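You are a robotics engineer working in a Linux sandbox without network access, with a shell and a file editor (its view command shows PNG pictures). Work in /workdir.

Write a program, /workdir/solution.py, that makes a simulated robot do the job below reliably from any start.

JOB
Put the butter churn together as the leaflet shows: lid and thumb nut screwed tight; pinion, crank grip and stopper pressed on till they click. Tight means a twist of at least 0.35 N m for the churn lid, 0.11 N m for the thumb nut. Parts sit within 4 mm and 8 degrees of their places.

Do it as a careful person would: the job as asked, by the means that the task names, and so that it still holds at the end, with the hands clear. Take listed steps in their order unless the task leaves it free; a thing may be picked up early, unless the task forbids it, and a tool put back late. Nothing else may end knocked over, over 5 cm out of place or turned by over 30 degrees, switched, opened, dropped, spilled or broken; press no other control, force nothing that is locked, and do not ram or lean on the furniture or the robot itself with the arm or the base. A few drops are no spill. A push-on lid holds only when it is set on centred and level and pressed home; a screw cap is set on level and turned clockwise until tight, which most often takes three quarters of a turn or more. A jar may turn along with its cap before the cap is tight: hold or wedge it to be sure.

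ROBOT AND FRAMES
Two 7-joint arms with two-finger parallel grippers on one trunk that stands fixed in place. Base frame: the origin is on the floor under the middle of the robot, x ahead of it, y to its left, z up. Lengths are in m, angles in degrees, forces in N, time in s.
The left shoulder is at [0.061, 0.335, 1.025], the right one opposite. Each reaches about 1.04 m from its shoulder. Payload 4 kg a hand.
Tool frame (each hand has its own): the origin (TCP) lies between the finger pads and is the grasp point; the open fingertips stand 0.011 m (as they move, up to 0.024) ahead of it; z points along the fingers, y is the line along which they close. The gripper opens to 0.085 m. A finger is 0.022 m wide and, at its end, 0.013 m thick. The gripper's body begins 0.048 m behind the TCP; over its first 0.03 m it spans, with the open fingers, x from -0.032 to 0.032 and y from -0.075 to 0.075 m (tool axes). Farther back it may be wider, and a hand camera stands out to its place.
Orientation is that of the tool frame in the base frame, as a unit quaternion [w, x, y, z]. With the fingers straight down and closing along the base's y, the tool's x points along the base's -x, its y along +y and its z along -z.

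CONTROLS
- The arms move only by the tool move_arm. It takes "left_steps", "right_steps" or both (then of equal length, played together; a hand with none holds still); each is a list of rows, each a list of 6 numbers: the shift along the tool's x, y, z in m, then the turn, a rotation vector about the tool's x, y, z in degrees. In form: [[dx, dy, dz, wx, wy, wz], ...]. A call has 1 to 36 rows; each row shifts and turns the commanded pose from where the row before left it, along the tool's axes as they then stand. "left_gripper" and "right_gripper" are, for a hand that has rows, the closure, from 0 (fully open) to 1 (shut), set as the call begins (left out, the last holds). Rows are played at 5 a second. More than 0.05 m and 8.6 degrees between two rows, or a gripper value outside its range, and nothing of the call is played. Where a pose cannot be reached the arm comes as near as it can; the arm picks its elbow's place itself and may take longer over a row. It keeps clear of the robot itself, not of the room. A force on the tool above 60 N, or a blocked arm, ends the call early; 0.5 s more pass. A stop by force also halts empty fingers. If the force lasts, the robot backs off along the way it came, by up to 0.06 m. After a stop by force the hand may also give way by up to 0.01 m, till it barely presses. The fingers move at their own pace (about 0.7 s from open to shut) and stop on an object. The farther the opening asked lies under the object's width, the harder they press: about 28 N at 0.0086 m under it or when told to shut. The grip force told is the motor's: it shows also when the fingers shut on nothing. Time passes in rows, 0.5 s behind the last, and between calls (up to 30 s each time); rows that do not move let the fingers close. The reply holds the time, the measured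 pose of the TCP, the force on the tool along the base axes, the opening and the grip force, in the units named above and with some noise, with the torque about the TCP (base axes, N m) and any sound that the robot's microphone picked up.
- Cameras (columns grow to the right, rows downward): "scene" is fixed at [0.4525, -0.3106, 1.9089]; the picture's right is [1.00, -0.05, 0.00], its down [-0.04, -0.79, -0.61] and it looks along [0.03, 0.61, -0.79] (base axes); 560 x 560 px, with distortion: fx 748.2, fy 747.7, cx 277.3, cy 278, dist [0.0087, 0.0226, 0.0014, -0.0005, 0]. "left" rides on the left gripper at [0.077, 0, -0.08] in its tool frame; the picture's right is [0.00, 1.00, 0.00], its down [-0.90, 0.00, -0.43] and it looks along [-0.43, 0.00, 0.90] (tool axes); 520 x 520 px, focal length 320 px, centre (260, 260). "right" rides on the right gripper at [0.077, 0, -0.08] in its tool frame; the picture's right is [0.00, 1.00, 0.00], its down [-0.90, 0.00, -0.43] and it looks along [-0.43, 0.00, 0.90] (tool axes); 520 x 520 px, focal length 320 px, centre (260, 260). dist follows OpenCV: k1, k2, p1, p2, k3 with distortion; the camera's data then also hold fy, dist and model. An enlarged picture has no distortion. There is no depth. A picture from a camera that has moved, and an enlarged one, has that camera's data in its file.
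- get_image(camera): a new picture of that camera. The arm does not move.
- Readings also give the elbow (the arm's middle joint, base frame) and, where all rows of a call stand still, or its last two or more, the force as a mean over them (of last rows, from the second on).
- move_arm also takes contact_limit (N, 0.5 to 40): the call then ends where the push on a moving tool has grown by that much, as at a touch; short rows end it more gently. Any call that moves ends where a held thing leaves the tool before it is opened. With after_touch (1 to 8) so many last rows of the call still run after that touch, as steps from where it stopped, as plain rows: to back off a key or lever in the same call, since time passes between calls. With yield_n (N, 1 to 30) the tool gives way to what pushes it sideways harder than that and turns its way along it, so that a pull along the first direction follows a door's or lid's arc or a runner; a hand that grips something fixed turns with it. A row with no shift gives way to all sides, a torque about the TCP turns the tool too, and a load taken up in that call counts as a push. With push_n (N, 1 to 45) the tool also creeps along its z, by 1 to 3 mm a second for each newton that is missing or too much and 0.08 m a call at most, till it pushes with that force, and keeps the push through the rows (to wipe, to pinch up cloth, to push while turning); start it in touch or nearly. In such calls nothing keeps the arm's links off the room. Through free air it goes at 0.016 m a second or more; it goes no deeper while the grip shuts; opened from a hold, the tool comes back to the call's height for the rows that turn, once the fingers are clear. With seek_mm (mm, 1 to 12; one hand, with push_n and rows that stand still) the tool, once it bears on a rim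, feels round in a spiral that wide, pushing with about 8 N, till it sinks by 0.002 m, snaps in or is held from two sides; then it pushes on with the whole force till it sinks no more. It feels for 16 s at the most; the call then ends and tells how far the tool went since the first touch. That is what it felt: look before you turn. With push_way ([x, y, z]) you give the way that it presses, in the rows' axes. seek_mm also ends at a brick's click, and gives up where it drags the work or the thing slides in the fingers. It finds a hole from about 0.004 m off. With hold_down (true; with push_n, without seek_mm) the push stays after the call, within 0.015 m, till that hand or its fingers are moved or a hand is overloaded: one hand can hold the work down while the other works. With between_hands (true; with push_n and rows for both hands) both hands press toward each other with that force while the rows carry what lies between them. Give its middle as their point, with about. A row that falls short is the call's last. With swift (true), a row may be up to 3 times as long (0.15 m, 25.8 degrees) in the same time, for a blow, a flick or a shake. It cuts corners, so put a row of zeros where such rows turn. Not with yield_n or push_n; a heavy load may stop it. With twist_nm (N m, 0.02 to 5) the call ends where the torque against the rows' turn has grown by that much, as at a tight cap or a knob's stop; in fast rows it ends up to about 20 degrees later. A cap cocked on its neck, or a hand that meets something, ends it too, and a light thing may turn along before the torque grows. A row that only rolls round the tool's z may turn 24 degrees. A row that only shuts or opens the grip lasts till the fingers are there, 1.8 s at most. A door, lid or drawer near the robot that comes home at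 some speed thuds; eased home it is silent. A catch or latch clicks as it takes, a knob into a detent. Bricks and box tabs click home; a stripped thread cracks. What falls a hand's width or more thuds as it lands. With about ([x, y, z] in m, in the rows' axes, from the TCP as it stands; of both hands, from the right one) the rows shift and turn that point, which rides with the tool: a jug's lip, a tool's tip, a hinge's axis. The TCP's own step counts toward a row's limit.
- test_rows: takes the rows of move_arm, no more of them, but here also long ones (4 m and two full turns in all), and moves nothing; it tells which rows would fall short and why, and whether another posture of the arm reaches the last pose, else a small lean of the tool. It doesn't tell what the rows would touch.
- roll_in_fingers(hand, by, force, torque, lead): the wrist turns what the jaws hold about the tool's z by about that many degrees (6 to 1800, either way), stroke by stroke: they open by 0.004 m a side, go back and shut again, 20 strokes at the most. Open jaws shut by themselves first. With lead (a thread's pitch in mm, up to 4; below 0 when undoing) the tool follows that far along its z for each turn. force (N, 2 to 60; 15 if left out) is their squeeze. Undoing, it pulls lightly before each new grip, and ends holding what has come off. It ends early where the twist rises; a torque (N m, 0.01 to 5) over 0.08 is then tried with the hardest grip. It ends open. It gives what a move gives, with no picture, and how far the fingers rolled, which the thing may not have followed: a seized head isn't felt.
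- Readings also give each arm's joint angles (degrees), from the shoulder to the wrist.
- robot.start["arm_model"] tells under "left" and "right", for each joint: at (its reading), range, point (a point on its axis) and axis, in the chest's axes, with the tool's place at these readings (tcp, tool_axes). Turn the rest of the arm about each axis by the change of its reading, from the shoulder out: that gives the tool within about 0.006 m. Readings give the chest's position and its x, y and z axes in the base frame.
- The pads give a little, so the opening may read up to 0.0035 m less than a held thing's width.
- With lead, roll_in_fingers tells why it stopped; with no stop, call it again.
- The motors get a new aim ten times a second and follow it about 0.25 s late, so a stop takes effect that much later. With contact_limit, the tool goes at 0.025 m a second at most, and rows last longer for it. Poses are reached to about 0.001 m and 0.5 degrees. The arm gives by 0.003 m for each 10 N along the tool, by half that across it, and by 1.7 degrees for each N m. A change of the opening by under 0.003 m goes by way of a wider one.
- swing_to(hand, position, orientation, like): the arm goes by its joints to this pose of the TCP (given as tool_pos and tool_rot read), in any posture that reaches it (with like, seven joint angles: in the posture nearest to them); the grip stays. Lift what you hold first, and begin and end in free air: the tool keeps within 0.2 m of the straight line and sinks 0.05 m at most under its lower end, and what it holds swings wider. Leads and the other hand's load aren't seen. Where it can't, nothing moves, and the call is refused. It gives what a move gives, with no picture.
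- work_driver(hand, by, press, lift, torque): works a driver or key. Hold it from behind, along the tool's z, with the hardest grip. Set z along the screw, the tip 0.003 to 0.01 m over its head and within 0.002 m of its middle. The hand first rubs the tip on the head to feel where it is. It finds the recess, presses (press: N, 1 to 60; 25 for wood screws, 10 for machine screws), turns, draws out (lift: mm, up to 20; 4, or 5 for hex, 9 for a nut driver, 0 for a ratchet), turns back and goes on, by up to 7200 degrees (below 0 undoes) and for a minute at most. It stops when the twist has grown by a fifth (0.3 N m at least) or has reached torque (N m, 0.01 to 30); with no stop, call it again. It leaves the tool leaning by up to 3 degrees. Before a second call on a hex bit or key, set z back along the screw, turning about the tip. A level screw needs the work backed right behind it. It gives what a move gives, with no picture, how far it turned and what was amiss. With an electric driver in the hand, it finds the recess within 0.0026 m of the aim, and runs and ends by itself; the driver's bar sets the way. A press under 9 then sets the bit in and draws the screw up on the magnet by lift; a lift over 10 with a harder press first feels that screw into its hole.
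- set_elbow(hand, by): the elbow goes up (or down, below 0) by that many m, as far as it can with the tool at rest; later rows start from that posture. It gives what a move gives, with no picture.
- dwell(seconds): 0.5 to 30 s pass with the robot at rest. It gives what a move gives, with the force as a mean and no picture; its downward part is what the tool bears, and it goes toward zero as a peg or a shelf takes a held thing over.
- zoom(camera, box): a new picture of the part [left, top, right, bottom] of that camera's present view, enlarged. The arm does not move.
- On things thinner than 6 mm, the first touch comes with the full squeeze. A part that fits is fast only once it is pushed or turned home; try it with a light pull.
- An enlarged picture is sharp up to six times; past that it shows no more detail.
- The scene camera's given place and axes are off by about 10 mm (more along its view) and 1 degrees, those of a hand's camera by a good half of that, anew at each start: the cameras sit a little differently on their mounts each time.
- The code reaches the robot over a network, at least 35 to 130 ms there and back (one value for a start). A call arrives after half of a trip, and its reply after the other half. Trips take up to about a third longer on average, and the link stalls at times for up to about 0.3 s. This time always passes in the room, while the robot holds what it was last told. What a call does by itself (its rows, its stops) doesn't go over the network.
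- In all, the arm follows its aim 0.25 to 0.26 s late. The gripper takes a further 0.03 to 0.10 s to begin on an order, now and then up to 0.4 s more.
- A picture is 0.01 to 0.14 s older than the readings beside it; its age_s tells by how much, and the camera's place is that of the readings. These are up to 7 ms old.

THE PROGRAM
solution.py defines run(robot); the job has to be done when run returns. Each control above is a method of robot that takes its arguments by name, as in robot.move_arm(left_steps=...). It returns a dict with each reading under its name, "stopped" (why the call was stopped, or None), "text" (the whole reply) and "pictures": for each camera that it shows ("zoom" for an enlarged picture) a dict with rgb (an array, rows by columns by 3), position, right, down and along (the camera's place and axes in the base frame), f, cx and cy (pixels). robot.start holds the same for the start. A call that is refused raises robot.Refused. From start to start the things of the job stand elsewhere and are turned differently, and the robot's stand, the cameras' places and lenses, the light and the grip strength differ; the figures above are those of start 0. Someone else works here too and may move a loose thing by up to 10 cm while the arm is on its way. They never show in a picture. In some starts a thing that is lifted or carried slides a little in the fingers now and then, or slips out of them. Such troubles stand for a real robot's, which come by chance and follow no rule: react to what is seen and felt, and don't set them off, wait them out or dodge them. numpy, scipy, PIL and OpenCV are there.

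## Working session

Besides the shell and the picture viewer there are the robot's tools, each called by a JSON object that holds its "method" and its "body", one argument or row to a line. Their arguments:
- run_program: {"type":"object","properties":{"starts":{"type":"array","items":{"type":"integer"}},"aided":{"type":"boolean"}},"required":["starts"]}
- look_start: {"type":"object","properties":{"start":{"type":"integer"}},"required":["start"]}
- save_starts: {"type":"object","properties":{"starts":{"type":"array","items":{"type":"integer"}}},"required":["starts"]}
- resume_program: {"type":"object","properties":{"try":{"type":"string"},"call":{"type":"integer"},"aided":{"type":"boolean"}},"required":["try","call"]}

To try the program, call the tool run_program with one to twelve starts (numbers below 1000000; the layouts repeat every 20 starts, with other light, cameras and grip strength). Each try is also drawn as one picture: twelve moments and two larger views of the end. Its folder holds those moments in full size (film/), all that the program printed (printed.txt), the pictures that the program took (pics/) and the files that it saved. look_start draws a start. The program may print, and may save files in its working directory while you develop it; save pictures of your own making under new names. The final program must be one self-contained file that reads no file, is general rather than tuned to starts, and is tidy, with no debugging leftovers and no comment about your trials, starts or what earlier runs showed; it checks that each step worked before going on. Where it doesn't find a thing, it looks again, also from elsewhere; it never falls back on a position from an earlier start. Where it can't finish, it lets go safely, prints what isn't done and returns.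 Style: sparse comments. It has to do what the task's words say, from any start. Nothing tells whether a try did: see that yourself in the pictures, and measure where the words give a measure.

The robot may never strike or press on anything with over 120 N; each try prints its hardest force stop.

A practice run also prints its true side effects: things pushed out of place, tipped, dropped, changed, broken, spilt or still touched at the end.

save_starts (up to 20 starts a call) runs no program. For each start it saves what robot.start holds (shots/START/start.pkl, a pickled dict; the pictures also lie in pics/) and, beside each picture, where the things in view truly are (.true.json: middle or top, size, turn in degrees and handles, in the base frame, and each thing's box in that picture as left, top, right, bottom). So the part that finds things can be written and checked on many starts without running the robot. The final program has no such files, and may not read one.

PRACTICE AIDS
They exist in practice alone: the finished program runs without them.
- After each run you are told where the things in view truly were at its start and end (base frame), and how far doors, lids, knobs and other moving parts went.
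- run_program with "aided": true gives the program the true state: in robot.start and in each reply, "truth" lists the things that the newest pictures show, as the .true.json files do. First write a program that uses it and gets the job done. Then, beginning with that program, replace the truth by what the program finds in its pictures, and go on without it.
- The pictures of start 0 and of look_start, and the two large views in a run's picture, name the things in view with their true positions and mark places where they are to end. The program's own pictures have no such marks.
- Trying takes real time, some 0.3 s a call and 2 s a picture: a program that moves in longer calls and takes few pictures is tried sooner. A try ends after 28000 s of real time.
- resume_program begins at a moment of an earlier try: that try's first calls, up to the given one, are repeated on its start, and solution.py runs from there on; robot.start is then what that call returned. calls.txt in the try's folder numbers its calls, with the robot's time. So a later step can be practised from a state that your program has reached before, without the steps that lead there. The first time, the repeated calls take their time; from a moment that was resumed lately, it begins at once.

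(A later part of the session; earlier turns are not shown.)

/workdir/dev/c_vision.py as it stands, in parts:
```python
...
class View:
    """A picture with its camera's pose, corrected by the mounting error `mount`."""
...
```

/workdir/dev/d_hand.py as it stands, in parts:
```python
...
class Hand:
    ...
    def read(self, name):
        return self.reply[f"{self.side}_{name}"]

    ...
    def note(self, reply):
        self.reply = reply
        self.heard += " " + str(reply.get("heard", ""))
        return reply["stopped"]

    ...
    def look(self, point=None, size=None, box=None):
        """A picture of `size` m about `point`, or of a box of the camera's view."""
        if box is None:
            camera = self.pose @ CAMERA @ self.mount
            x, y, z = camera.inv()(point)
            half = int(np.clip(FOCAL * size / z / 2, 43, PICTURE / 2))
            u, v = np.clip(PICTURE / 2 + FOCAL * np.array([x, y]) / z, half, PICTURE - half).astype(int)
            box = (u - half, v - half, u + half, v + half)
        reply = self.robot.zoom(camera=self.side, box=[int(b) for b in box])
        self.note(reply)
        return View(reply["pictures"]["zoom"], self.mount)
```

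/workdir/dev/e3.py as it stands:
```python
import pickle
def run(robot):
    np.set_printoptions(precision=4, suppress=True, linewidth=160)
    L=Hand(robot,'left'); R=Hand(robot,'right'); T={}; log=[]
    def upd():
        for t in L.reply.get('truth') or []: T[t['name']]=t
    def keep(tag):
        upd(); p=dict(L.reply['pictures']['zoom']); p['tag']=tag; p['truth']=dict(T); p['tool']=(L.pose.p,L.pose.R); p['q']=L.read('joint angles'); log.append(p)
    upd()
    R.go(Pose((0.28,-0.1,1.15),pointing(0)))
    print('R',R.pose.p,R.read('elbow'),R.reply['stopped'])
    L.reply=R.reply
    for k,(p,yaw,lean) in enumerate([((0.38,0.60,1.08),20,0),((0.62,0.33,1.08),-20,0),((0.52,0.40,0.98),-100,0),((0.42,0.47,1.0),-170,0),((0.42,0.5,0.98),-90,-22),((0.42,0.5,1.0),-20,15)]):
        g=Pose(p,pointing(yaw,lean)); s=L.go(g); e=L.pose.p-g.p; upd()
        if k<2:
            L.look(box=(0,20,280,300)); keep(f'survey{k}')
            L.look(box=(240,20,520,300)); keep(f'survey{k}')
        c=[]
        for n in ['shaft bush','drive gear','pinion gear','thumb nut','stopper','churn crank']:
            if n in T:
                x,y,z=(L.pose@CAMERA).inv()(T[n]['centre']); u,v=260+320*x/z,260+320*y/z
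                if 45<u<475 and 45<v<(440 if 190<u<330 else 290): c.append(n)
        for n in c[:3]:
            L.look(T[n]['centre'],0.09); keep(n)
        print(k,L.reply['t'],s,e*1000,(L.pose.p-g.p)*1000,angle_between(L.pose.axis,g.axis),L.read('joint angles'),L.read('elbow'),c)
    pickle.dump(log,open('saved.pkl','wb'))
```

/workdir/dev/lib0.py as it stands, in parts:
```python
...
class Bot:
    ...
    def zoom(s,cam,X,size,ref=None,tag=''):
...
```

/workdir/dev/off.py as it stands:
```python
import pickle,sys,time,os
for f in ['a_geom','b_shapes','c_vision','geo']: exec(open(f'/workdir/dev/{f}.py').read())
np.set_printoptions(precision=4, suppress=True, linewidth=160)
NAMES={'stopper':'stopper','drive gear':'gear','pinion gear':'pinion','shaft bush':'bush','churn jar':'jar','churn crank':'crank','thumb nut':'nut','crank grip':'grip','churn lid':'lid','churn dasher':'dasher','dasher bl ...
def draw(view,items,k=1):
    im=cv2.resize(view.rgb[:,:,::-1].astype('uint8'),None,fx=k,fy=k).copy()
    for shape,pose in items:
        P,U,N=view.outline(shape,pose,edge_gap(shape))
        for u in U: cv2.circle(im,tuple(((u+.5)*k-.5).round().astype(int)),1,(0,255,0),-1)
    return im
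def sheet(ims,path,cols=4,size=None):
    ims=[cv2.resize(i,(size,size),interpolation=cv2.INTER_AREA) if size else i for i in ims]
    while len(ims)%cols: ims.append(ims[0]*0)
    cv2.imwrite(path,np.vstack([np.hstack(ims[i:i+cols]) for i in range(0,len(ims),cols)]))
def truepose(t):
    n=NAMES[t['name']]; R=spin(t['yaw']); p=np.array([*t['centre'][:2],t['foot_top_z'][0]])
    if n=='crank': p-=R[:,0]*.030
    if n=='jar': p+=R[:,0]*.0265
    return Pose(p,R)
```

{"method": "run_program", "body": {
  "starts": [2,4,5,7,10,12],
  "aided": true
}}

```text
start 2: the program crashed; ended at 4 s after 3 calls; force stops 0; side effects: none; picture: runs/006_start2/film.png
truly, at the start (base frame, m): churn jar middle [0.533, 0.497, 0.802], turned -62.0 degrees; churn dasher middle [0.475, 0.668, 0.829], turned 35.0 degrees; shaft bush middle [0.375, 0.423, 0.75], turned 69.0 degrees; drive gear middle [0.305, 0.639, 0.752], turned 49.0 degrees; churn crank middle [0.527, 0.314, 0.756], turned -18.0 degrees; churn lid middle [0.735, 0.368, 0.782], turned -18.0 degrees; pinion gear middle [0.352, 0.524, 0.75], turned 44.0 degrees; thumb nut middle [0.601, 0.357, 0.751], turned 57.0 degrees; crank grip middle [0.585, 0.256, 0.762], turned 69.0 degrees; stopper middle [0.275, 0.698, 0.754], turned 52.0 degrees; dasher block middle [0.475, 0.668, 0.754], turned 35.0 degrees
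truly, at the end (base frame, m): churn jar middle [0.533, 0.497, 0.802], turned -62.0 degrees; churn dasher middle [0.475, 0.668, 0.829], turned 35.0 degrees; shaft bush middle [0.375, 0.423, 0.75], turned 69.0 degrees; drive gear middle [0.305, 0.639, 0.752], turned 49.0 degrees; churn crank middle [0.527, 0.314, 0.756], turned -18.0 degrees; churn lid middle [0.735, 0.368, 0.782], turned -18.0 degrees; pinion gear middle [0.352, 0.524, 0.75], turned 44.0 degrees; thumb nut middle [0.601, 0.357, 0.751], turned 57.0 degrees; crank grip middle [0.585, 0.256, 0.762], turned 69.0 degrees; stopper middle [0.275, 0.698, 0.754], turned 52.0 degrees; dasher block middle [0.475, 0.668, 0.754], turned 35.0 degrees
R [ 0.2797 -0.1002  1.1502] [0.0632, -0.3297, 1.4447] None
Traceback (most recent call last):
  File "solution.py", line 455, in run
    L.look(box=(0,20,280,300)); keep(f'survey{k}')
                                ~~~~^^^^^^^^^^^^^^
  File "solution.py", line 447, in keep
    upd(); p=dict(L.reply['pictures']['zoom']); p['tag']=tag; p['truth']=dict(T); p['tool']=(L.pose.p,L.pose.R); p['q']=L.read('joint angles'); log.append(p)
                                                                                             ^^^^^^
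  File "solution.py", line 387, in pose
    w, x, y, z = self.read("tool_rot")
                 ~~~~~~~~~^^^^^^^^^^^^
  File "solution.py", line 383, in read
    return self.reply[f"{self.side}_{name}"]
           ~~~~~~~~~~^^^^^^^^^^^^^^^^^^^^^^^
KeyError: 'left_tool_rot'

start 4: the program crashed; ended at 4 s after 3 calls; force stops 0; side effects: none; picture: runs/006_start4/film.png
truly, at the start (base frame, m): churn jar middle [0.562, 0.542, 0.802], turned -17.0 degrees; churn dasher middle [0.425, 0.644, 0.829], turned 74.0 degrees; shaft bush middle [0.358, 0.429, 0.75], turned 74.0 degrees; drive gear middle [0.299, 0.68, 0.752], turned 55.0 degrees; churn crank middle [0.561, 0.274, 0.756], turned 3.0 degrees; churn lid middle [0.681, 0.406, 0.782], turned -34.0 degrees; pinion gear middle [0.429, 0.482, 0.75], turned 82.0 degrees; thumb nut middle [0.734, 0.306, 0.751], turned 8.0 degrees; crank grip middle [0.66, 0.157, 0.762], turned 79.0 degrees; stopper middle [0.327, 0.612, 0.754], turned 32.0 degrees; dasher block middle [0.425, 0.644, 0.754], turned 74.0 degrees
truly, at the end (base frame, m): churn jar middle [0.562, 0.542, 0.802], turned -17.0 degrees; churn dasher middle [0.425, 0.644, 0.829], turned 74.0 degrees; shaft bush middle [0.358, 0.429, 0.75], turned 74.0 degrees; drive gear middle [0.299, 0.68, 0.752], turned 55.0 degrees; churn crank middle [0.561, 0.274, 0.756], turned 3.0 degrees; churn lid middle [0.681, 0.406, 0.782], turned -34.0 degrees; pinion gear middle [0.429, 0.482, 0.75], turned 82.0 degrees; thumb nut middle [0.734, 0.306, 0.751], turned 8.0 degrees; crank grip middle [0.66, 0.157, 0.762], turned 79.0 degrees; stopper middle [0.327, 0.612, 0.754], turned 32.0 degrees; dasher block middle [0.425, 0.644, 0.754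], turned 74.0 degrees
R [ 0.2789 -0.0992  1.1493] [0.065, -0.331, 1.445] None
Traceback (most recent call last):
  File "solution.py", line 455, in run
    L.look(box=(0,20,280,300)); keep(f'survey{k}')
                                ~~~~^^^^^^^^^^^^^^
  File "solution.py", line 447, in keep
    upd(); p=dict(L.reply['pictures']['zoom']); p['tag']=tag; p['truth']=dict(T); p['tool']=(L.pose.p,L.pose.R); p['q']=L.read('joint angles'); log.append(p)
                                                                                             ^^^^^^
  File "solution.py", line 387, in pose
    w, x, y, z = self.read("tool_rot")
                 ~~~~~~~~~^^^^^^^^^^^^
  File "solution.py", line 383, in read
    return self.reply[f"{self.side}_{name}"]
           ~~~~~~~~~~^^^^^^^^^^^^^^^^^^^^^^^
KeyError: 'left_tool_rot'

start 5: the program crashed; ended at 4 s after 3 calls; force stops 0; side effects: none; picture: runs/006_start5/film.png
truly, at the start (base frame, m): churn jar middle [0.577, 0.522, 0.802], turned -26.0 degrees; churn dasher middle [0.409, 0.611, 0.829], turned 72.0 degrees; shaft bush middle [0.459, 0.426, 0.75], turned 28.0 degrees; drive gear middle [0.305, 0.648, 0.752], turned 33.0 degrees; churn crank middle [0.539, 0.301, 0.756], turned -50.0 degrees; churn lid middle [0.683, 0.368, 0.782], turned -27.0 degrees; pinion gear middle [0.349, 0.521, 0.75], turned 49.0 degrees; thumb nut middle [0.61, 0.241, 0.751], turned 29.0 degrees; crank grip middle [0.82, 0.335, 0.762], turned 49.0 degrees; stopper middle [0.328, 0.719, 0.754], turned 75.0 degrees; dasher block middle [0.409, 0.611, 0.754], turned 72.0 degrees; churn leaflet middle [0.697, 0.76, 0.873], turned -47.0 degrees
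truly, at the end (base frame, m): churn jar middle [0.577, 0.522, 0.802], turned -26.0 degrees; churn dasher middle [0.409, 0.611, 0.829], turned 72.0 degrees; shaft bush middle [0.459, 0.426, 0.75], turned 28.0 degrees; drive gear middle [0.305, 0.648, 0.752], turned 33.0 degrees; churn crank middle [0.539, 0.301, 0.756], turned -50.0 degrees; churn lid middle [0.683, 0.368, 0.782], turned -27.0 degrees; pinion gear middle [0.349, 0.521, 0.75], turned 49.0 degrees; thumb nut middle [0.61, 0.241, 0.751], turned 29.0 degrees; crank grip middle [0.82, 0.335, 0.762], turned 49.0 degrees; stopper middle [0.328, 0.719, 0.754], turned 75.0 degrees; dasher block middle [0.409, 0.611, 0.754], turned 72.0 degrees; churn leaflet middle [0.697, 0.76, 0.873], turned -47.0 degrees
R [ 0.2789 -0.1009  1.1505] [0.0655, -0.332, 1.4444] None
Traceback (most recent call last):
  File "solution.py", line 455, in run
    L.look(box=(0,20,280,300)); keep(f'survey{k}')
                                ~~~~^^^^^^^^^^^^^^
  File "solution.py", line 447, in keep
    upd(); p=dict(L.reply['pictures']['zoom']); p['tag']=tag; p['truth']=dict(T); p['tool']=(L.pose.p,L.pose.R); p['q']=L.read('joint angles'); log.append(p)
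                                                                                             ^^^^^^
  File "solution.py", line 387, in pose
    w, x, y, z = self.read("tool_rot")
                 ~~~~~~~~~^^^^^^^^^^^^
  File "solution.py", line 383, in read
    return self.reply[f"{self.side}_{name}"]
           ~~~~~~~~~~^^^^^^^^^^^^^^^^^^^^^^^
KeyError: 'left_tool_rot'

start 7: the program crashed; ended at 4 s after 3 calls; force stops 0; side effects: none; picture: runs/006_start7/film.png
truly, at the start (base frame, m): churn jar middle [0.54, 0.548, 0.802], turned -22.0 degrees; churn dasher middle [0.459, 0.704, 0.829], turned 24.0 degrees; shaft bush middle [0.462, 0.422, 0.75], turned 14.0 degrees; drive gear middle [0.26, 0.608, 0.752], turned 49.0 degrees; churn crank middle [0.549, 0.286, 0.756], turned -43.0 degrees; churn lid middle [0.713, 0.402, 0.782], turned -20.0 degrees; pinion gear middle [0.298, 0.48, 0.75], turned 33.0 degrees; thumb nut middle [0.624, 0.327, 0.751], turned 79.0 degrees; crank grip middle [0.81, 0.301, 0.762], turned 76.0 degrees; stopper middle [0.358, 0.729, 0.754], turned 54.0 degrees; dasher block middle [0.459, 0.704, 0.754], turned 24.0 degrees
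truly, at the end (base frame, m): churn jar middle [0.54, 0.548, 0.802], turned -22.0 degrees; churn dasher middle [0.459, 0.704, 0.829], turned 24.0 degrees; shaft bush middle [0.462, 0.422, 0.75], turned 14.0 degrees; drive gear middle [0.26, 0.608, 0.752], turned 49.0 degrees; churn crank middle [0.549, 0.286, 0.756], turned -43.0 degrees; churn lid middle [0.713, 0.402, 0.782], turned -20.0 degrees; pinion gear middle [0.298, 0.48, 0.75], turned 33.0 degrees; thumb nut middle [0.624, 0.327, 0.751], turned 79.0 degrees; crank grip middle [0.81, 0.301, 0.762], turned 76.0 degrees; stopper middle [0.358, 0.729, 0.754], turned 54.0 degrees; dasher block middle [0.459, 0.704, 0.754], turned 24.0 degrees
R [ 0.2784 -0.1     1.1496] [0.0634, -0.3289, 1.4465] None
Traceback (most recent call last):
  File "solution.py", line 455, in run
    L.look(box=(0,20,280,300)); keep(f'survey{k}')
                                ~~~~^^^^^^^^^^^^^^
  File "solution.py", line 447, in keep
    upd(); p=dict(L.reply['pictures']['zoom']); p['tag']=tag; p['truth']=dict(T); p['tool']=(L.pose.p,L.pose.R); p['q']=L.read('joint angles'); log.append(p)
                                                                                             ^^^^^^
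  File "solution.py", line 387, in pose
    w, x, y, z = self.read("tool_rot")
                 ~~~~~~~~~^^^^^^^^^^^^
  File "solution.py", line 383, in read
    return self.reply[f"{self.side}_{name}"]
           ~~~~~~~~~~^^^^^^^^^^^^^^^^^^^^^^^
KeyError: 'left_tool_rot'

start 10: the program crashed; ended at 4 s after 3 calls; force stops 0; side effects: none; picture: runs/006_start10/film.png
truly, at the start (base frame, m): churn jar middle [0.562, 0.515, 0.802], turned -22.0 degrees; churn dasher middle [0.382, 0.588, 0.829], turned 64.0 degrees; shaft bush middle [0.425, 0.47, 0.75], turned 60.0 degrees; drive gear middle [0.287, 0.715, 0.752], turned 40.0 degrees; churn crank middle [0.471, 0.373, 0.756], turned -35.0 degrees; churn lid middle [0.687, 0.361, 0.782], turned -20.0 degrees; pinion gear middle [0.312, 0.634, 0.75], turned 38.0 degrees; thumb nut middle [0.654, 0.244, 0.751], turned 68.0 degrees; crank grip middle [0.618, 0.206, 0.762], turned 23.0 degrees; stopper middle [0.479, 0.684, 0.754], turned 15.0 degrees; churn leaflet middle [0.679, 0.695, 0.873], turned -46.0 degrees; dasher block middle [0.382, 0.588, 0.754], turned 64.0 degrees
truly, at the end (base frame, m): churn jar middle [0.562, 0.515, 0.802], turned -22.0 degrees; churn dasher middle [0.382, 0.588, 0.829], turned 64.0 degrees; shaft bush middle [0.425, 0.47, 0.75], turned 60.0 degrees; drive gear middle [0.287, 0.715, 0.752], turned 40.0 degrees; churn crank middle [0.471, 0.373, 0.756], turned -35.0 degrees; churn lid middle [0.687, 0.361, 0.782], turned -20.0 degrees; pinion gear middle [0.312, 0.634, 0.75], turned 38.0 degrees; thumb nut middle [0.654, 0.244, 0.751], turned 68.0 degrees; crank grip middle [0.618, 0.206, 0.762], turned 23.0 degrees; stopper middle [0.479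, 0.684, 0.754], turned 15.0 degrees; dasher block middle [0.382, 0.588, 0.754], turned 64.0 degrees; churn leaflet middle [0.679, 0.695, 0.873], turned -46.0 degrees
R [ 0.2786 -0.1009  1.1467] [0.0647, -0.3298, 1.4485] None
Traceback (most recent call last):
  File "solution.py", line 455, in run
    L.look(box=(0,20,280,300)); keep(f'survey{k}')
                                ~~~~^^^^^^^^^^^^^^
  File "solution.py", line 447, in keep
    upd(); p=dict(L.reply['pictures']['zoom']); p['tag']=tag; p['truth']=dict(T); p['tool']=(L.pose.p,L.pose.R); p['q']=L.read('joint angles'); log.append(p)
                                                                                             ^^^^^^
  File "solution.py", line 387, in pose
    w, x, y, z = self.read("tool_rot")
                 ~~~~~~~~~^^^^^^^^^^^^
  File "solution.py", line 383, in read
    return self.reply[f"{self.side}_{name}"]
           ~~~~~~~~~~^^^^^^^^^^^^^^^^^^^^^^^
KeyError: 'left_tool_rot'

start 12: the program crashed; ended at 4 s after 3 calls; force stops 0; side effects: none; picture: runs/006_start12/film.png
truly, at the start (base frame, m): churn jar middle [0.483, 0.508, 0.802], turned -36.0 degrees; churn dasher middle [0.451, 0.698, 0.829], turned 68.0 degrees; shaft bush middle [0.349, 0.447, 0.75], turned 69.0 degrees; drive gear middle [0.242, 0.561, 0.752], turned 51.0 degrees; churn crank middle [0.562, 0.341, 0.756], turned -55.0 degrees; churn lid middle [0.698, 0.417, 0.782], turned -35.0 degrees; pinion gear middle [0.309, 0.531, 0.75], turned 9.0 degrees; thumb nut middle [0.642, 0.264, 0.751], turned 31.0 degrees; crank grip middle [0.636, 0.187, 0.762], turned 42.0 degrees; stopper middle [0.369, 0.611, 0.754], turned 44.0 degrees; dasher block middle [0.451, 0.698, 0.754],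 turned 68.0 degrees; churn leaflet middle [0.674, 0.758, 0.873], turned -50.0 degrees
truly, at the end (base frame, m): churn jar middle [0.483, 0.508, 0.802], turned -36.0 degrees; churn dasher middle [0.451, 0.698, 0.829], turned 68.0 degrees; shaft bush middle [0.349, 0.447, 0.75], turned 69.0 degrees; drive gear middle [0.242, 0.561, 0.752], turned 51.0 degrees; churn crank middle [0.562, 0.341, 0.756], turned -55.0 degrees; churn lid middle [0.698, 0.417, 0.782], turned -35.0 degrees; pinion gear middle [0.309, 0.531, 0.75], turned 9.0 degrees; thumb nut middle [0.642, 0.264, 0.751], turned 31.0 degrees; crank grip middle [0.636, 0.187, 0.762], turned 42.0 degrees; stopper middle [0.369, 0.611, 0.754], turned 44.0 degrees; dasher block middle [0.451, 0.698, 0.754], turned 68.0 degrees; churn leaflet middle [0.674, 0.758, 0.873], turned -50.0 degrees
R [ 0.2801 -0.0983  1.1499] [0.0681, -0.3311, 1.448] None
Traceback (most recent call last):
  File "solution.py", line 455, in run
    L.look(box=(0,20,280,300)); keep(f'survey{k}')
                                ~~~~^^^^^^^^^^^^^^
  File "solution.py", line 447, in keep
    upd(); p=dict(L.reply['pictures']['zoom']); p['tag']=tag; p['truth']=dict(T); p['tool']=(L.pose.p,L.pose.R); p['q']=L.read('joint angles'); log.append(p)
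                                                                                             ^^^^^^
  File "solution.py", line 387, in pose
    w, x, y, z = self.read("tool_rot")
                 ~~~~~~~~~^^^^^^^^^^^^
  File "solution.py", line 383, in read
    return self.reply[f"{self.side}_{name}"]
           ~~~~~~~~~~^^^^^^^^^^^^^^^^^^^^^^^
KeyError: 'left_tool_rot'
```

```bash
cd /workdir; ls runs; cat runs/006*/printed.txt
```

```text
002_start1
003_start1
004_start0
005_start0
006_start10
006_start12
006_start2
006_start4
006_start5
006_start7
R [ 0.2786 -0.1009  1.1467] [0.0647, -0.3298, 1.4485] None
Traceback (most recent call last):
  File "solution.py", line 455, in run
    L.look(box=(0,20,280,300)); keep(f'survey{k}')
                                ~~~~^^^^^^^^^^^^^^
  File "solution.py", line 447, in keep
    upd(); p=dict(L.reply['pictures']['zoom']); p['tag']=tag; p['truth']=dict(T); p['tool']=(L.pose.p,L.pose.R); p['q']=L.read('joint angles'); log.append(p)
                                                                                             ^^^^^^
  File "solution.py", line 387, in pose
    w, x, y, z = self.read("tool_rot")
                 ~~~~~~~~~^^^^^^^^^^^^
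  File "solution.py", line 383, in read
    return self.reply[f"{self.side}_{name}"]
           ~~~~~~~~~~^^^^^^^^^^^^^^^^^^^^^^^
KeyError: 'left_tool_rot'
R [ 0.2801 -0.0983  1.1499] [0.0681, -0.3311, 1.448] None
Traceback (most recent call last):
  File "solution.py", line 455, in run
    L.look(box=(0,20,280,300)); keep(f'survey{k}')
                                ~~~~^^^^^^^^^^^^^^
  File "solution.py", line 447, in keep
    upd(); p=dict(L.reply['pictures']['zoom']); p['tag']=tag; p['truth']=dict(T); p['tool']=(L.pose.p,L.pose.R); p['q']=L.read('joint angles'); log.append(p)
                                                                                             ^^^^^^
  File "solution.py", line 387, in pose
    w, x, y, z = self.read("tool_rot")
                 ~~~~~~~~~^^^^^^^^^^^^
  File "solution.py", line 383, in read
    return self.reply[f"{self.side}_{name}"]
           ~~~~~~~~~~^^^^^^^^^^^^^^^^^^^^^^^
KeyError: 'left_tool_rot'
R [ 0.2797 -0.1002  1.1502] [0.0632, -0.3297, 1.4447] None
Traceback (most recent call last):
  File "solution.py", line 455, in run
    L.look(box=(0,20,280,300)); keep(f'survey{k}')
                                ~~~~^^^^^^^^^^^^^^
  File "solution.py", line 447, in keep
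    upd(); p=dict(L.reply['pictures']['zoom']); p['tag']=tag; p['truth']=dict(T); p['tool']=(L.pose.p,L.pose.R); p['q']=L.read('joint angles'); log.append(p)
                                                                                             ^^^^^^
  File "solution.py", line 387, in pose
    w, x, y, z = self.read("tool_rot")
                 ~~~~~~~~~^^^^^^^^^^^^
  File "solution.py", line 383, in read
    return self.reply[f"{self.side}_{name}"]
           ~~~~~~~~~~^^^^^^^^^^^^^^^^^^^^^^^
KeyError: 'left_tool_rot'
R [ 0.2789 -0.0992  1.1493] [0.065, -0.331, 1.445] None
Traceback (most recent call last):
  File "solution.py", line 455, in run
    L.look(box=(0,20,280,300)); keep(f'survey{k}')
                                ~~~~^^^^^^^^^^^^^^
  File "solution.py", line 447, in keep
    upd(); p=dict(L.reply['pictures']['zoom']); p['tag']=tag; p['truth']=dict(T); p['tool']=(L.pose.p,L.pose.R); p['q']=L.read('joint angles'); log.append(p)
                                                                                             ^^^^^^
  File "solution.py", line 387, in pose
    w, x, y, z = self.read("tool_rot")
                 ~~~~~~~~~^^^^^^^^^^^^
  File "solution.py", line 383, in read
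    return self.reply[f"{self.side}_{name}"]
           ~~~~~~~~~~^^^^^^^^^^^^^^^^^^^^^^^
KeyError: 'left_tool_rot'
R [ 0.2789 -0.1009  1.1505] [0.0655, -0.332, 1.4444] None
Traceback (most recent call last):
  File "solution.py", line 455, in run
    L.look(box=(0,20,280,300)); keep(f'survey{k}')
                                ~~~~^^^^^^^^^^^^^^
  File "solution.py", line 447, in keep
    upd(); p=dict(L.reply['pictures']['zoom']); p['tag']=tag; p['truth']=dict(T); p['tool']=(L.pose.p,L.pose.R); p['q']=L.read('joint angles'); log.append(p)
                                                                                             ^^^^^^
  File "solution.py", line 387, in pose
    w, x, y, z = self.read("tool_rot")
                 ~~~~~~~~~^^^^^^^^^^^^
  File "solution.py", line 383, in read
    return self.reply[f"{self.side}_{name}"]
           ~~~~~~~~~~^^^^^^^^^^^^^^^^^^^^^^^
KeyError: 'left_tool_rot'
R [ 0.2784 -0.1     1.1496] [0.0634, -0.3289, 1.4465] None
Traceback (most recent call last):
  File "solution.py", line 455, in run
    L.look(box=(0,20,280,300)); keep(f'survey{k}')
                                ~~~~^^^^^^^^^^^^^^
  File "solution.py", line 447, in keep
    upd(); p=dict(L.reply['pictures']['zoom']); p['tag']=tag; p['truth']=dict(T); p['tool']=(L.pose.p,L.pose.R); p['q']=L.read('joint angles'); log.append(p)
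                                                                                             ^^^^^^
  File "solution.py", line 387, in pose
    w, x, y, z = self.read("tool_rot")
                 ~~~~~~~~~^^^^^^^^^^^^
  File "solution.py", line 383, in read
    return self.reply[f"{self.side}_{name}"]
           ~~~~~~~~~~^^^^^^^^^^^^^^^^^^^^^^^
KeyError: 'left_tool_rot'
```

```bash
cd /workdir/dev && python3 - <<'E'
s=open('d_hand.py').read()
s=s.replace('''        reply = self.robot.zoom(camera=self.side, box=[int(b) for b in box])
        self.note(reply)
        return View(reply["pictures"]["zoom"], self.mount)''','''        reply = self.robot.zoom(camera=self.side, box=[int(b) for b in box])
        return View(reply["pictures"]["zoom"], self.mount)''')
open('d_hand.py','w').write(s)
s=open('e3.py').read()
s=s.replace("L=Hand(robot,'left');","robot=Spy(robot); L=Hand(robot,'left');").replace("L.reply.get('truth')","robot.last.get('truth')").replace("L.reply['pictures']","robot.last['pictures']")
s=s.replace("def run(",'''class Spy:
    def __init__(s,r): s.r=r; s.start=r.start; s.last=r.start; s.Refused=r.Refused
    def __getattr__(s,k):
        def f(**a):
            s.last=getattr(s.r,k)(**a); return s.last
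        return f
def run(''')
open('e3.py','w').write(s)
E
cat a_geom.py b_shapes.py c_vision.py d_hand.py e3.py > ../solution.py; rm -rf ../runs/006*
```

```text
(no output)
```

{"method": "run_program", "body": {
  "starts": [2],
  "aided": true
}}

```text
start 2: the program ran to its end; ended at 20 s after 28 calls; force stops 0; side effects: none; picture: runs/007_start2/film.png
truly, at the start (base frame, m): churn jar middle [0.533, 0.497, 0.802], turned -62.0 degrees; churn dasher middle [0.475, 0.668, 0.829], turned 35.0 degrees; shaft bush middle [0.375, 0.423, 0.75], turned 69.0 degrees; drive gear middle [0.305, 0.639, 0.752], turned 49.0 degrees; churn crank middle [0.527, 0.314, 0.756], turned -18.0 degrees; churn lid middle [0.735, 0.368, 0.782], turned -18.0 degrees; pinion gear middle [0.352, 0.524, 0.75], turned 44.0 degrees; thumb nut middle [0.601, 0.357, 0.751], turned 57.0 degrees; crank grip middle [0.585, 0.256, 0.762], turned 69.0 degrees; stopper middle [0.275, 0.698, 0.754], turned 52.0 degrees; dasher block middle [0.475, 0.668, 0.754], turned 35.0 degrees
truly, at the end (base frame, m): churn jar middle [0.533, 0.497, 0.802], turned -62.0 degrees; churn dasher middle [0.475, 0.668, 0.829], turned 35.0 degrees; shaft bush middle [0.375, 0.423, 0.75], turned 69.0 degrees; drive gear middle [0.305, 0.639, 0.752], turned 49.0 degrees; churn crank middle [0.527, 0.314, 0.756], turned -18.0 degrees; churn lid middle [0.735, 0.368, 0.782], turned -18.0 degrees; pinion gear middle [0.352, 0.524, 0.75], turned 44.0 degrees; thumb nut middle [0.601, 0.357, 0.751], turned 57.0 degrees; crank grip middle [0.585, 0.256, 0.762], turned 69.0 degrees; stopper middle [0.275, 0.698, 0.754], turned 52.0 degrees; dasher block middle [0.475, 0.668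, 0.754], turned 35.0 degrees
R [ 0.2793 -0.0999  1.1499] [0.0632, -0.3297, 1.4447] None
0 3.6 None [-1.3  0.1  0.9] [-1.3  0.1  0.9] 0.25621436089290756 [-14.6, 15.7, 34.9, 84.0, -8.8, 82.9, -150.4] [0.1756, 0.366, 1.4256] ['shaft bush', 'drive gear', 'pinion gear', 'thumb nut', 'stopper']
1 6.8 None [ 0.1  0.2 -0.8] [ 0.1  0.2 -0.8] 0.32419958190266984 [8.1, 36.5, 19.8, 50.0, -11.9, 95.5, -153.4] [0.3103, 0.2984, 1.3641] ['thumb nut', 'churn crank']
2 10.0 None [0.4 0.2 0.5] [0.4 0.2 0.5] 0.22910206844027303 [-7.5, 24.3, 2.3, 87.8, -1.3, 67.8, -69.7] [0.2309, 0.3602, 1.4066] ['shaft bush', 'thumb nut', 'churn crank']
3 13.0 None [ 0.7 -0.5  0.5] [ 0.7 -0.5  0.5] 0.2292103192904264 [-27.7, 13.9, -8.0, 99.4, 2.2, 67.0, 9.0] [0.1459, 0.3818, 1.4334] ['shaft bush', 'drive gear', 'pinion gear', 'churn crank']
4 16.4 None [-0.6  1.5  0. ] [-0.6  1.5  0. ] 0.2364650954486272 [-4.8, 13.2, 5.0, 109.1, 25.1, 56.3, -94.2] [0.1552, 0.3416, 1.4348] ['shaft bush', 'drive gear', 'pinion gear', 'stopper']
5 19.6 None [ 0.6 -0.7  0.8] [ 0.6 -0.7  0.8] 0.3548121394086873 [-21.5, 8.6, 15.3, 108.4, -17.9, 55.9, -114.5] [0.116, 0.36, 1.44] ['shaft bush', 'thumb nut', 'churn crank']
```

{"method": "run_program", "body": {
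  "starts": [4,5,7,10,12,17],
  "aided": true
}}

```text
start 4: the program ran to its end; ended at 20 s after 28 calls; force stops 0; side effects: none; picture: runs/008_start4/film.png
truly, at the start (base frame, m): churn jar middle [0.562, 0.542, 0.802], turned -17.0 degrees; churn dasher middle [0.425, 0.644, 0.829], turned 74.0 degrees; shaft bush middle [0.358, 0.429, 0.75], turned 74.0 degrees; drive gear middle [0.299, 0.68, 0.752], turned 55.0 degrees; churn crank middle [0.561, 0.274, 0.756], turned 3.0 degrees; churn lid middle [0.681, 0.406, 0.782], turned -34.0 degrees; pinion gear middle [0.429, 0.482, 0.75], turned 82.0 degrees; thumb nut middle [0.734, 0.306, 0.751], turned 8.0 degrees; crank grip middle [0.66, 0.157, 0.762], turned 79.0 degrees; stopper middle [0.327, 0.612, 0.754], turned 32.0 degrees; dasher block middle [0.425, 0.644, 0.754], turned 74.0 degrees
truly, at the end (base frame, m): churn jar middle [0.562, 0.542, 0.802], turned -17.0 degrees; churn dasher middle [0.425, 0.644, 0.829], turned 74.0 degrees; shaft bush middle [0.358, 0.429, 0.75], turned 74.0 degrees; drive gear middle [0.299, 0.68, 0.752], turned 55.0 degrees; churn crank middle [0.561, 0.274, 0.756], turned 3.0 degrees; churn lid middle [0.681, 0.406, 0.782], turned -34.0 degrees; pinion gear middle [0.429, 0.482, 0.75], turned 82.0 degrees; thumb nut middle [0.734, 0.306, 0.751], turned 8.0 degrees; crank grip middle [0.66, 0.157, 0.762], turned 79.0 degrees; stopper middle [0.327, 0.612, 0.754], turned 32.0 degrees; dasher block middle [0.425, 0.644, 0.754], turned 74.0 degrees
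R [ 0.2791 -0.0993  1.1497] [0.065, -0.331, 1.445] None
0 3.8 None [-0.9 -0.9  0. ] [-0.9 -0.9  0. ] 0.2561699262549162 [-33.1, 14.3, 9.9, 83.6, -2.6, 82.1, -157.0] [0.1451, 0.3933, 1.4325] ['shaft bush', 'drive gear', 'pinion gear', 'stopper']
1 6.9 None [ 0.9 -0.7  0.1] [ 0.9 -0.7  0.1] 0.3624659099342693 [-1.8, 36.5, -4.4, 48.8, 2.9, 95.1, -161.8] [0.3098, 0.3426, 1.3594] ['thumb nut', 'churn crank']
2 10.2 None [-0.5  1.8 -1.5] [-0.5  1.8 -1.5] 0.16197901674589854 [-23.8, 26.4, -22.4, 87.3, 10.6, 68.3, -80.0] [0.2258, 0.4089, 1.4035] ['shaft bush', 'pinion gear', 'churn crank']
3 13.2 None [0.1 1.8 1.3] [0.1 1.8 1.3] 0.2562872735234753 [-52.8, 17.7, -40.5, 98.8, 12.1, 67.8, -0.9] [0.1284, 0.4319, 1.4265] ['shaft bush', 'drive gear', 'pinion gear', 'stopper']
4 16.6 None [-0.2 -1.6 -1.8] [-0.2 -1.6 -1.8] 0.19222255568633853 [-27.0, 15.2, -22.9, 108.2, 32.3, 60.2, -101.9] [0.1558, 0.3835, 1.4331] ['shaft bush', 'drive gear', 'pinion gear', 'stopper']
5 19.8 None [-0.7  1.3  1.8] [-0.7  1.3  1.8] 0.17846868114896616 [-45.5, 9.3, -11.8, 107.3, -12.6, 55.1, -119.6] [0.1048, 0.3813, 1.4403] ['shaft bush', 'pinion gear', 'thumb nut', 'churn crank']

start 5: the program ran to its end; ended at 20 s after 26 calls; force stops 0; side effects: none; picture: runs/008_start5/film.png
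truly, at the start (base frame, m): churn jar middle [0.577, 0.522, 0.802], turned -26.0 degrees; churn dasher middle [0.409, 0.611, 0.829], turned 72.0 degrees; shaft bush middle [0.459, 0.426, 0.75], turned 28.0 degrees; drive gear middle [0.305, 0.648, 0.752], turned 33.0 degrees; churn crank middle [0.539, 0.301, 0.756], turned -50.0 degrees; churn lid middle [0.683, 0.368, 0.782], turned -27.0 degrees; pinion gear middle [0.349, 0.521, 0.75], turned 49.0 degrees; thumb nut middle [0.61, 0.241, 0.751], turned 29.0 degrees; crank grip middle [0.82, 0.335, 0.762], turned 49.0 degrees; stopper middle [0.328, 0.719, 0.754], turned 75.0 degrees; dasher block middle [0.409, 0.611, 0.754], turned 72.0 degrees; churn leaflet middle [0.697, 0.76, 0.873], turned -47.0 degrees
truly, at the end (base frame, m): churn jar middle [0.577, 0.522, 0.802], turned -26.0 degrees; churn dasher middle [0.409, 0.611, 0.829], turned 72.0 degrees; shaft bush middle [0.459, 0.426, 0.75], turned 28.0 degrees; drive gear middle [0.305, 0.648, 0.752], turned 33.0 degrees; churn crank middle [0.539, 0.301, 0.756], turned -50.0 degrees; churn lid middle [0.683, 0.368, 0.782], turned -27.0 degrees; pinion gear middle [0.349, 0.521, 0.75], turned 49.0 degrees; thumb nut middle [0.61, 0.241, 0.751], turned 29.0 degrees; crank grip middle [0.82, 0.335, 0.762], turned 49.0 degrees; stopper middle [0.328, 0.719, 0.754], turned 75.0 degrees; dasher block middle [0.409, 0.611, 0.754], turned 72.0 degrees; churn leaflet middle [0.697, 0.76, 0.873], turned -47.0 degrees
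R [ 0.2787 -0.1007  1.1502] [0.0655, -0.332, 1.4444] None
0 3.6 None [-0.2 -0.1  0.3] [-0.2 -0.1  0.3] 0.22924402864066312 [-24.2, 14.7, 21.7, 83.8, -5.5, 82.4, -153.8] [0.1591, 0.382, 1.4302] ['shaft bush', 'drive gear', 'pinion gear', 'stopper']
1 6.7 None [ 2.6  0.5 -1. ] [ 2.6  0.5 -1. ] 0.11454817257669417 [3.3, 36.4, 8.2, 49.1, -4.8, 94.9, -157.6] [0.3123, 0.3201, 1.3592] ['thumb nut', 'churn crank']
2 10.0 None [-1.8  1.8 -1.3] [-1.8  1.8 -1.3] 0.11456557468192609 [-16.4, 24.9, -10.8, 87.9, 4.8, 67.6, -75.2] [0.2228, 0.3859, 1.4091] ['shaft bush', 'churn crank']
3 12.9 None [ 0.5 -0.5  1. ] [ 0.5 -0.5  1. ] 0.22923038258882125 [-40.7, 15.1, -24.7, 99.1, 7.0, 67.2, 4.1] [0.1363, 0.404, 1.432] ['shaft bush', 'drive gear', 'pinion gear', 'churn crank']
4 16.3 None [0.5 0.3 1.3] [0.5 0.3 1.3] 0.265990673582281 [-16.0, 13.9, -8.8, 108.0, 28.2, 58.7, -97.5] [0.1558, 0.3635, 1.4346] ['shaft bush', 'drive gear', 'pinion gear', 'stopper']
5 19.4 None [-1.   0.2 -1.1] [-1.   0.2 -1.1] 0.10110947363790534 [-33.4, 8.9, 2.0, 108.0, -15.4, 55.4, -116.3] [0.1116, 0.3701, 1.4426] ['shaft bush', 'churn crank']

start 7: the program ran to its end; ended at 22 s after 27 calls; force stops 0; side effects: none; picture: runs/008_start7/film.png
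truly, at the start (base frame, m): churn jar middle [0.54, 0.548, 0.802], turned -22.0 degrees; churn dasher middle [0.459, 0.704, 0.829], turned 24.0 degrees; shaft bush middle [0.462, 0.422, 0.75], turned 14.0 degrees; drive gear middle [0.26, 0.608, 0.752], turned 49.0 degrees; churn crank middle [0.549, 0.286, 0.756], turned -43.0 degrees; churn lid middle [0.713, 0.402, 0.782], turned -20.0 degrees; pinion gear middle [0.298, 0.48, 0.75], turned 33.0 degrees; thumb nut middle [0.624, 0.327, 0.751], turned 79.0 degrees; crank grip middle [0.81, 0.301, 0.762], turned 76.0 degrees; stopper middle [0.358, 0.729, 0.754], turned 54.0 degrees; dasher block middle [0.459, 0.704, 0.754], turned 24.0 degrees
truly, at the end (base frame, m): churn jar middle [0.54, 0.548, 0.802], turned -22.0 degrees; churn dasher middle [0.459, 0.704, 0.829], turned 24.0 degrees; shaft bush middle [0.462, 0.422, 0.75], turned 14.0 degrees; drive gear middle [0.26, 0.608, 0.752], turned 49.0 degrees; churn crank middle [0.549, 0.286, 0.756], turned -43.0 degrees; churn lid middle [0.713, 0.402, 0.782], turned -20.0 degrees; pinion gear middle [0.298, 0.48, 0.75], turned 33.0 degrees; thumb nut middle [0.624, 0.327, 0.751], turned 79.0 degrees; crank grip middle [0.81, 0.301, 0.762], turned 76.0 degrees; stopper middle [0.358, 0.729, 0.754], turned 54.0 degrees; dasher block middle [0.459, 0.704, 0.754], turned 24.0 degrees; churn leaflet middle [0.756, 0.718, 0.873], turned -29.0 degrees
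R [ 0.2789 -0.1     1.1496] [0.0634, -0.3279, 1.4465] None
0 3.9 None [-0.9  0.3 -0.8] [-0.9  0.3 -0.8] 0.0 [-13.4, 16.1, 36.9, 84.1, -9.6, 83.0, -149.6] [0.1765, 0.3647, 1.4288] ['shaft bush', 'drive gear', 'pinion gear', 'stopper']
1 7.6 None [ 0.3 -1.1  0.6] [ 0.3 -1.1  0.6] 0.11456282645409258 [9.3, 36.3, 21.7, 50.3, -12.6, 95.2, -152.7] [0.3068, 0.2955, 1.3633] ['thumb nut', 'churn crank']
2 11.2 None [-0.8  0.3 -1. ] [-0.8  0.3 -1. ] 0.22915932491161226 [-5.2, 24.4, 5.7, 87.9, -2.7, 67.9, -68.8] [0.2307, 0.352, 1.4083] ['shaft bush', 'thumb nut', 'churn crank']
3 14.5 None [0.7 0.  0.3] [0.7 0.  0.3] 0.2563094543807159 [-25.2, 13.5, -4.7, 99.8, 1.2, 66.4, 10.2] [0.1448, 0.3764, 1.4347] ['shaft bush', 'pinion gear']
4 18.1 None [0.9 0.4 0. ] [0.9 0.4 0. ] 0.10712611470449168 [-4.9, 13.4, 4.6, 108.7, 25.0, 56.8, -94.4] [0.1578, 0.3455, 1.4342] ['shaft bush', 'drive gear', 'stopper']
5 21.6 None [-0.8 -0.2  0.3] [-0.8 -0.2  0.3] 0.0670215196786963 [-21.9, 8.7, 15.1, 108.2, -17.8, 56.2, -114.3] [0.1207, 0.3605, 1.4384] ['shaft bush', 'thumb nut', 'churn crank']

start 10: the program ran to its end; ended at 21 s after 25 calls; force stops 0; side effects: none; picture: runs/008_start10/film.png
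truly, at the start (base frame, m): churn jar middle [0.562, 0.515, 0.802], turned -22.0 degrees; churn dasher middle [0.382, 0.588, 0.829], turned 64.0 degrees; shaft bush middle [0.425, 0.47, 0.75], turned 60.0 degrees; drive gear middle [0.287, 0.715, 0.752], turned 40.0 degrees; churn crank middle [0.471, 0.373, 0.756], turned -35.0 degrees; churn lid middle [0.687, 0.361, 0.782], turned -20.0 degrees; pinion gear middle [0.312, 0.634, 0.75], turned 38.0 degrees; thumb nut middle [0.654, 0.244, 0.751], turned 68.0 degrees; crank grip middle [0.618, 0.206, 0.762], turned 23.0 degrees; stopper middle [0.479, 0.684, 0.754], turned 15.0 degrees; churn leaflet middle [0.679, 0.695, 0.873], turned -46.0 degrees; dasher block middle [0.382, 0.588, 0.754], turned 64.0 degrees
truly, at the end (base frame, m): churn jar middle [0.562, 0.515, 0.802], turned -22.0 degrees; churn dasher middle [0.382, 0.588, 0.829], turned 64.0 degrees; shaft bush middle [0.425, 0.47, 0.75], turned 60.0 degrees; drive gear middle [0.287, 0.715, 0.752], turned 40.0 degrees; churn crank middle [0.471, 0.373, 0.756], turned -35.0 degrees; churn lid middle [0.687, 0.361, 0.782], turned -20.0 degrees; pinion gear middle [0.312, 0.634, 0.75], turned 38.0 degrees; thumb nut middle [0.654, 0.244, 0.751], turned 68.0 degrees; crank grip middle [0.618, 0.206, 0.762], turned 23.0 degrees; stopper middle [0.479, 0.684, 0.754], turned 15.0 degrees; dasher block middle [0.382, 0.588, 0.754], turned 64.0 degrees; churn leaflet middle [0.679, 0.695, 0.873], turned -46.0 degrees
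R [ 0.2782 -0.1011  1.1473] [0.0647, -0.3308, 1.4485] None
0 3.9 None [ 0.6 -2.5  0.3] [ 0.6 -2.5  0.3] 0.0 [-5.1, 17.6, 48.6, 84.4, -13.2, 83.9, -146.3] [0.1921, 0.3485, 1.4258] ['shaft bush', 'drive gear', 'pinion gear', 'stopper', 'churn crank']
1 7.1 None [-2.2  2.4 -1.3] [-2.2  2.4 -1.3] 0.25612525882395254 [13.7, 36.7, 32.4, 52.0, -18.7, 95.3, -148.4] [0.3096, 0.2754, 1.361] ['thumb nut']
2 10.6 None [-0.5 -2.   2.9] [-0.5 -2.   2.9] 0.22915932491161226 [1.9, 24.4, 15.7, 87.8, -7.1, 68.9, -64.9] [0.2378, 0.3293, 1.4096] ['shaft bush', 'churn crank']
3 13.6 None [0.5 1.9 0.4] [0.5 1.9 0.4] 0.2562872735234753 [-17.4, 13.6, 5.4, 99.6, -1.4, 67.1, 13.2] [0.1533, 0.3634, 1.4317] ['shaft bush', 'pinion gear', 'churn crank']
4 17.2 None [ 0.1 -0.4 -1.1] [ 0.1 -0.4 -1.1] 0.4339030187650692 [6.1, 13.6, 17.8, 109.3, 21.9, 55.4, -91.0] [0.1595, 0.3254, 1.4328] ['shaft bush', 'drive gear', 'pinion gear', 'stopper', 'churn crank']
5 20.6 None [-0.2 -0.5  0.8] [-0.2 -0.5  0.8] 0.3788440013961314 [-11.5, 9.0, 27.6, 108.6, -20.7, 57.1, -111.4] [0.126, 0.3486, 1.4393] ['shaft bush', 'churn crank']

start 12: the program ran to its end; ended at 20 s after 26 calls; force stops 0; side effects: none; picture: runs/008_start12/film.png
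truly, at the start (base frame, m): churn jar middle [0.483, 0.508, 0.802], turned -36.0 degrees; churn dasher middle [0.451, 0.698, 0.829], turned 68.0 degrees; shaft bush middle [0.349, 0.447, 0.75], turned 69.0 degrees; drive gear middle [0.242, 0.561, 0.752], turned 51.0 degrees; churn crank middle [0.562, 0.341, 0.756], turned -55.0 degrees; churn lid middle [0.698, 0.417, 0.782], turned -35.0 degrees; pinion gear middle [0.309, 0.531, 0.75], turned 9.0 degrees; thumb nut middle [0.642, 0.264, 0.751], turned 31.0 degrees; crank grip middle [0.636, 0.187, 0.762], turned 42.0 degrees; stopper middle [0.369, 0.611, 0.754], turned 44.0 degrees; dasher block middle [0.451, 0.698, 0.754], turned 68.0 degrees; churn leaflet middle [0.674, 0.758, 0.873], turned -50.0 degrees
truly, at the end (base frame, m): churn jar middle [0.483, 0.508, 0.802], turned -36.0 degrees; churn dasher middle [0.451, 0.698, 0.829], turned 68.0 degrees; shaft bush middle [0.349, 0.447, 0.75], turned 69.0 degrees; drive gear middle [0.242, 0.561, 0.752], turned 51.0 degrees; churn crank middle [0.562, 0.341, 0.756], turned -55.0 degrees; churn lid middle [0.698, 0.417, 0.782], turned -35.0 degrees; pinion gear middle [0.309, 0.531, 0.75], turned 9.0 degrees; thumb nut middle [0.642, 0.264, 0.751], turned 31.0 degrees; crank grip middle [0.636, 0.187, 0.762], turned 42.0 degrees; stopper middle [0.369, 0.611, 0.754], turned 44.0 degrees; dasher block middle [0.451, 0.698, 0.754], turned 68.0 degrees; churn leaflet middle [0.674, 0.758, 0.873], turned -50.0 degrees
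R [ 0.2801 -0.0985  1.1501] [0.0681, -0.3311, 1.448] None
0 3.6 None [0.  1.6 0.9] [0.  1.6 0.9] 0.25621436089290756 [-19.9, 15.2, 27.8, 83.6, -7.1, 82.7, -152.1] [0.1619, 0.3737, 1.428] ['shaft bush', 'pinion gear', 'stopper']
1 6.8 None [-0.3 -1.4 -0.4] [-0.3 -1.4 -0.4] 0.0 [5.8, 35.8, 13.5, 50.3, -7.9, 94.6, -155.7] [0.3079, 0.3093, 1.3655] ['thumb nut', 'churn crank']
2 10.2 None [ 1.1 -0.1 -0.6] [ 1.1 -0.1 -0.6] 0.3240396232420892 [-11.8, 25.0, -4.6, 87.1, 2.1, 68.3, -72.9] [0.2339, 0.3726, 1.4026] ['shaft bush', 'churn crank']
3 13.1 None [-0.4  0.9 -0.3] [-0.4  0.9 -0.3] 0.362537374522535 [-34.1, 14.4, -15.5, 99.4, 3.8, 66.9, 7.9] [0.1403, 0.3923, 1.4348] ['shaft bush', 'pinion gear', 'stopper', 'churn crank']
4 16.6 None [ 0.8 -0.1  0.2] [ 0.8 -0.1  0.2] 0.24071870925636216 [-12.6, 13.6, -4.8, 108.6, 27.4, 57.6, -97.3] [0.1548, 0.3587, 1.4329] ['shaft bush', 'drive gear', 'pinion gear', 'stopper']
5 19.9 None [-0.8  0.4  0.2] [-0.8  0.4  0.2] 0.08666479730538039 [-29.8, 8.8, 6.0, 107.9, -15.9, 55.8, -116.1] [0.1133, 0.3667, 1.4404] ['shaft bush', 'churn crank']

start 17: the program ran to its end; ended at 20 s after 26 calls; force stops 0; side effects: none; picture: runs/008_start17/film.png
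truly, at the start (base frame, m): churn jar middle [0.579, 0.514, 0.802], turned -51.0 degrees; churn dasher middle [0.457, 0.612, 0.829], turned 77.0 degrees; shaft bush middle [0.388, 0.464, 0.75], turned 43.0 degrees; drive gear middle [0.292, 0.626, 0.752], turned 31.0 degrees; churn crank middle [0.444, 0.4, 0.756], turned -39.0 degrees; churn lid middle [0.682, 0.381, 0.782], turned -36.0 degrees; pinion gear middle [0.36, 0.656, 0.75], turned 61.0 degrees; thumb nut middle [0.659, 0.268, 0.751], turned 62.0 degrees; crank grip middle [0.701, 0.159, 0.762], turned 50.0 degrees; stopper middle [0.396, 0.722, 0.754], turned 50.0 degrees; dasher block middle [0.457, 0.612, 0.754], turned 77.0 degrees
truly, at the end (base frame, m): churn jar middle [0.579, 0.514, 0.802], turned -51.0 degrees; churn dasher middle [0.457, 0.612, 0.829], turned 77.0 degrees; shaft bush middle [0.388, 0.464, 0.75], turned 43.0 degrees; drive gear middle [0.292, 0.626, 0.752], turned 31.0 degrees; churn crank middle [0.444, 0.4, 0.756], turned -39.0 degrees; churn lid middle [0.682, 0.381, 0.782], turned -36.0 degrees; pinion gear middle [0.36, 0.656, 0.75], turned 61.0 degrees; thumb nut middle [0.659, 0.268, 0.751], turned 62.0 degrees; crank grip middle [0.701, 0.159, 0.762], turned 50.0 degrees; stopper middle [0.396, 0.722, 0.754], turned 50.0 degrees; dasher block middle [0.457, 0.612, 0.754], turned 77.0 degrees
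R [ 0.2807 -0.0999  1.1497] [0.0681, -0.3296, 1.4472] None
0 3.4 None [-0.9 -0.3  0.8] [-0.9 -0.3  0.8] 0.16201624893374605 [-15.0, 15.6, 34.4, 84.0, -8.8, 83.0, -150.6] [0.1708, 0.3703, 1.4293] ['shaft bush', 'drive gear', 'pinion gear', 'stopper', 'churn crank']
1 6.7 None [-0.9  1.2 -3.1] [-0.9  1.2 -3.1] 0.25621436089290756 [8.1, 35.9, 19.4, 51.3, -11.5, 94.3, -153.1] [0.3094, 0.305, 1.3655] ['thumb nut']
2 10.0 None [-0.9 -1.7  2.8] [-0.9 -1.7  2.8] 0.0 [-7.7, 24.1, 1.4, 87.6, -0.6, 68.3, -70.7] [0.2296, 0.3593, 1.4103] ['shaft bush', 'thumb nut', 'churn crank']
3 13.1 None [2.7 0.2 0.3] [2.7 0.2 0.3] 0.22925022177182686 [-28.5, 14.3, -9.0, 99.0, 2.4, 67.1, 8.9] [0.1486, 0.3849, 1.4324] ['shaft bush', 'drive gear', 'pinion gear', 'churn crank']
4 16.5 None [-0.8  0.4 -0.9] [-0.8  0.4 -0.9] 0.2168779935010571 [-5.1, 13.2, 4.4, 109.2, 25.3, 56.4, -94.8] [0.158, 0.3448, 1.4359] ['shaft bush', 'drive gear', 'pinion gear', 'stopper', 'churn crank']
5 19.8 None [0.1 0.8 0.5] [0.1 0.8 0.5] 0.1777379908974244 [-22.3, 8.8, 14.8, 108.2, -18.0, 56.2, -114.0] [0.122, 0.3636, 1.4429] ['shaft bush', 'churn crank']
```

```bash
cd /workdir; cat > dev/t4.py <<'E'
exec(open('/workdir/dev/off.py').read())
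import glob
ims=[]
for f in sorted(glob.glob('/workdir/runs/00[78]*/saved.pkl'))[:4]:
    ims+=[s['rgb'][:,:,::-1] for s in pickle.load(open(f,'rb')) if 'survey' in s['tag']]
sheet(ims,'/workdir/v/a.png',4,360)
E
python3 dev/t4.py
```

```text
(no output)
```

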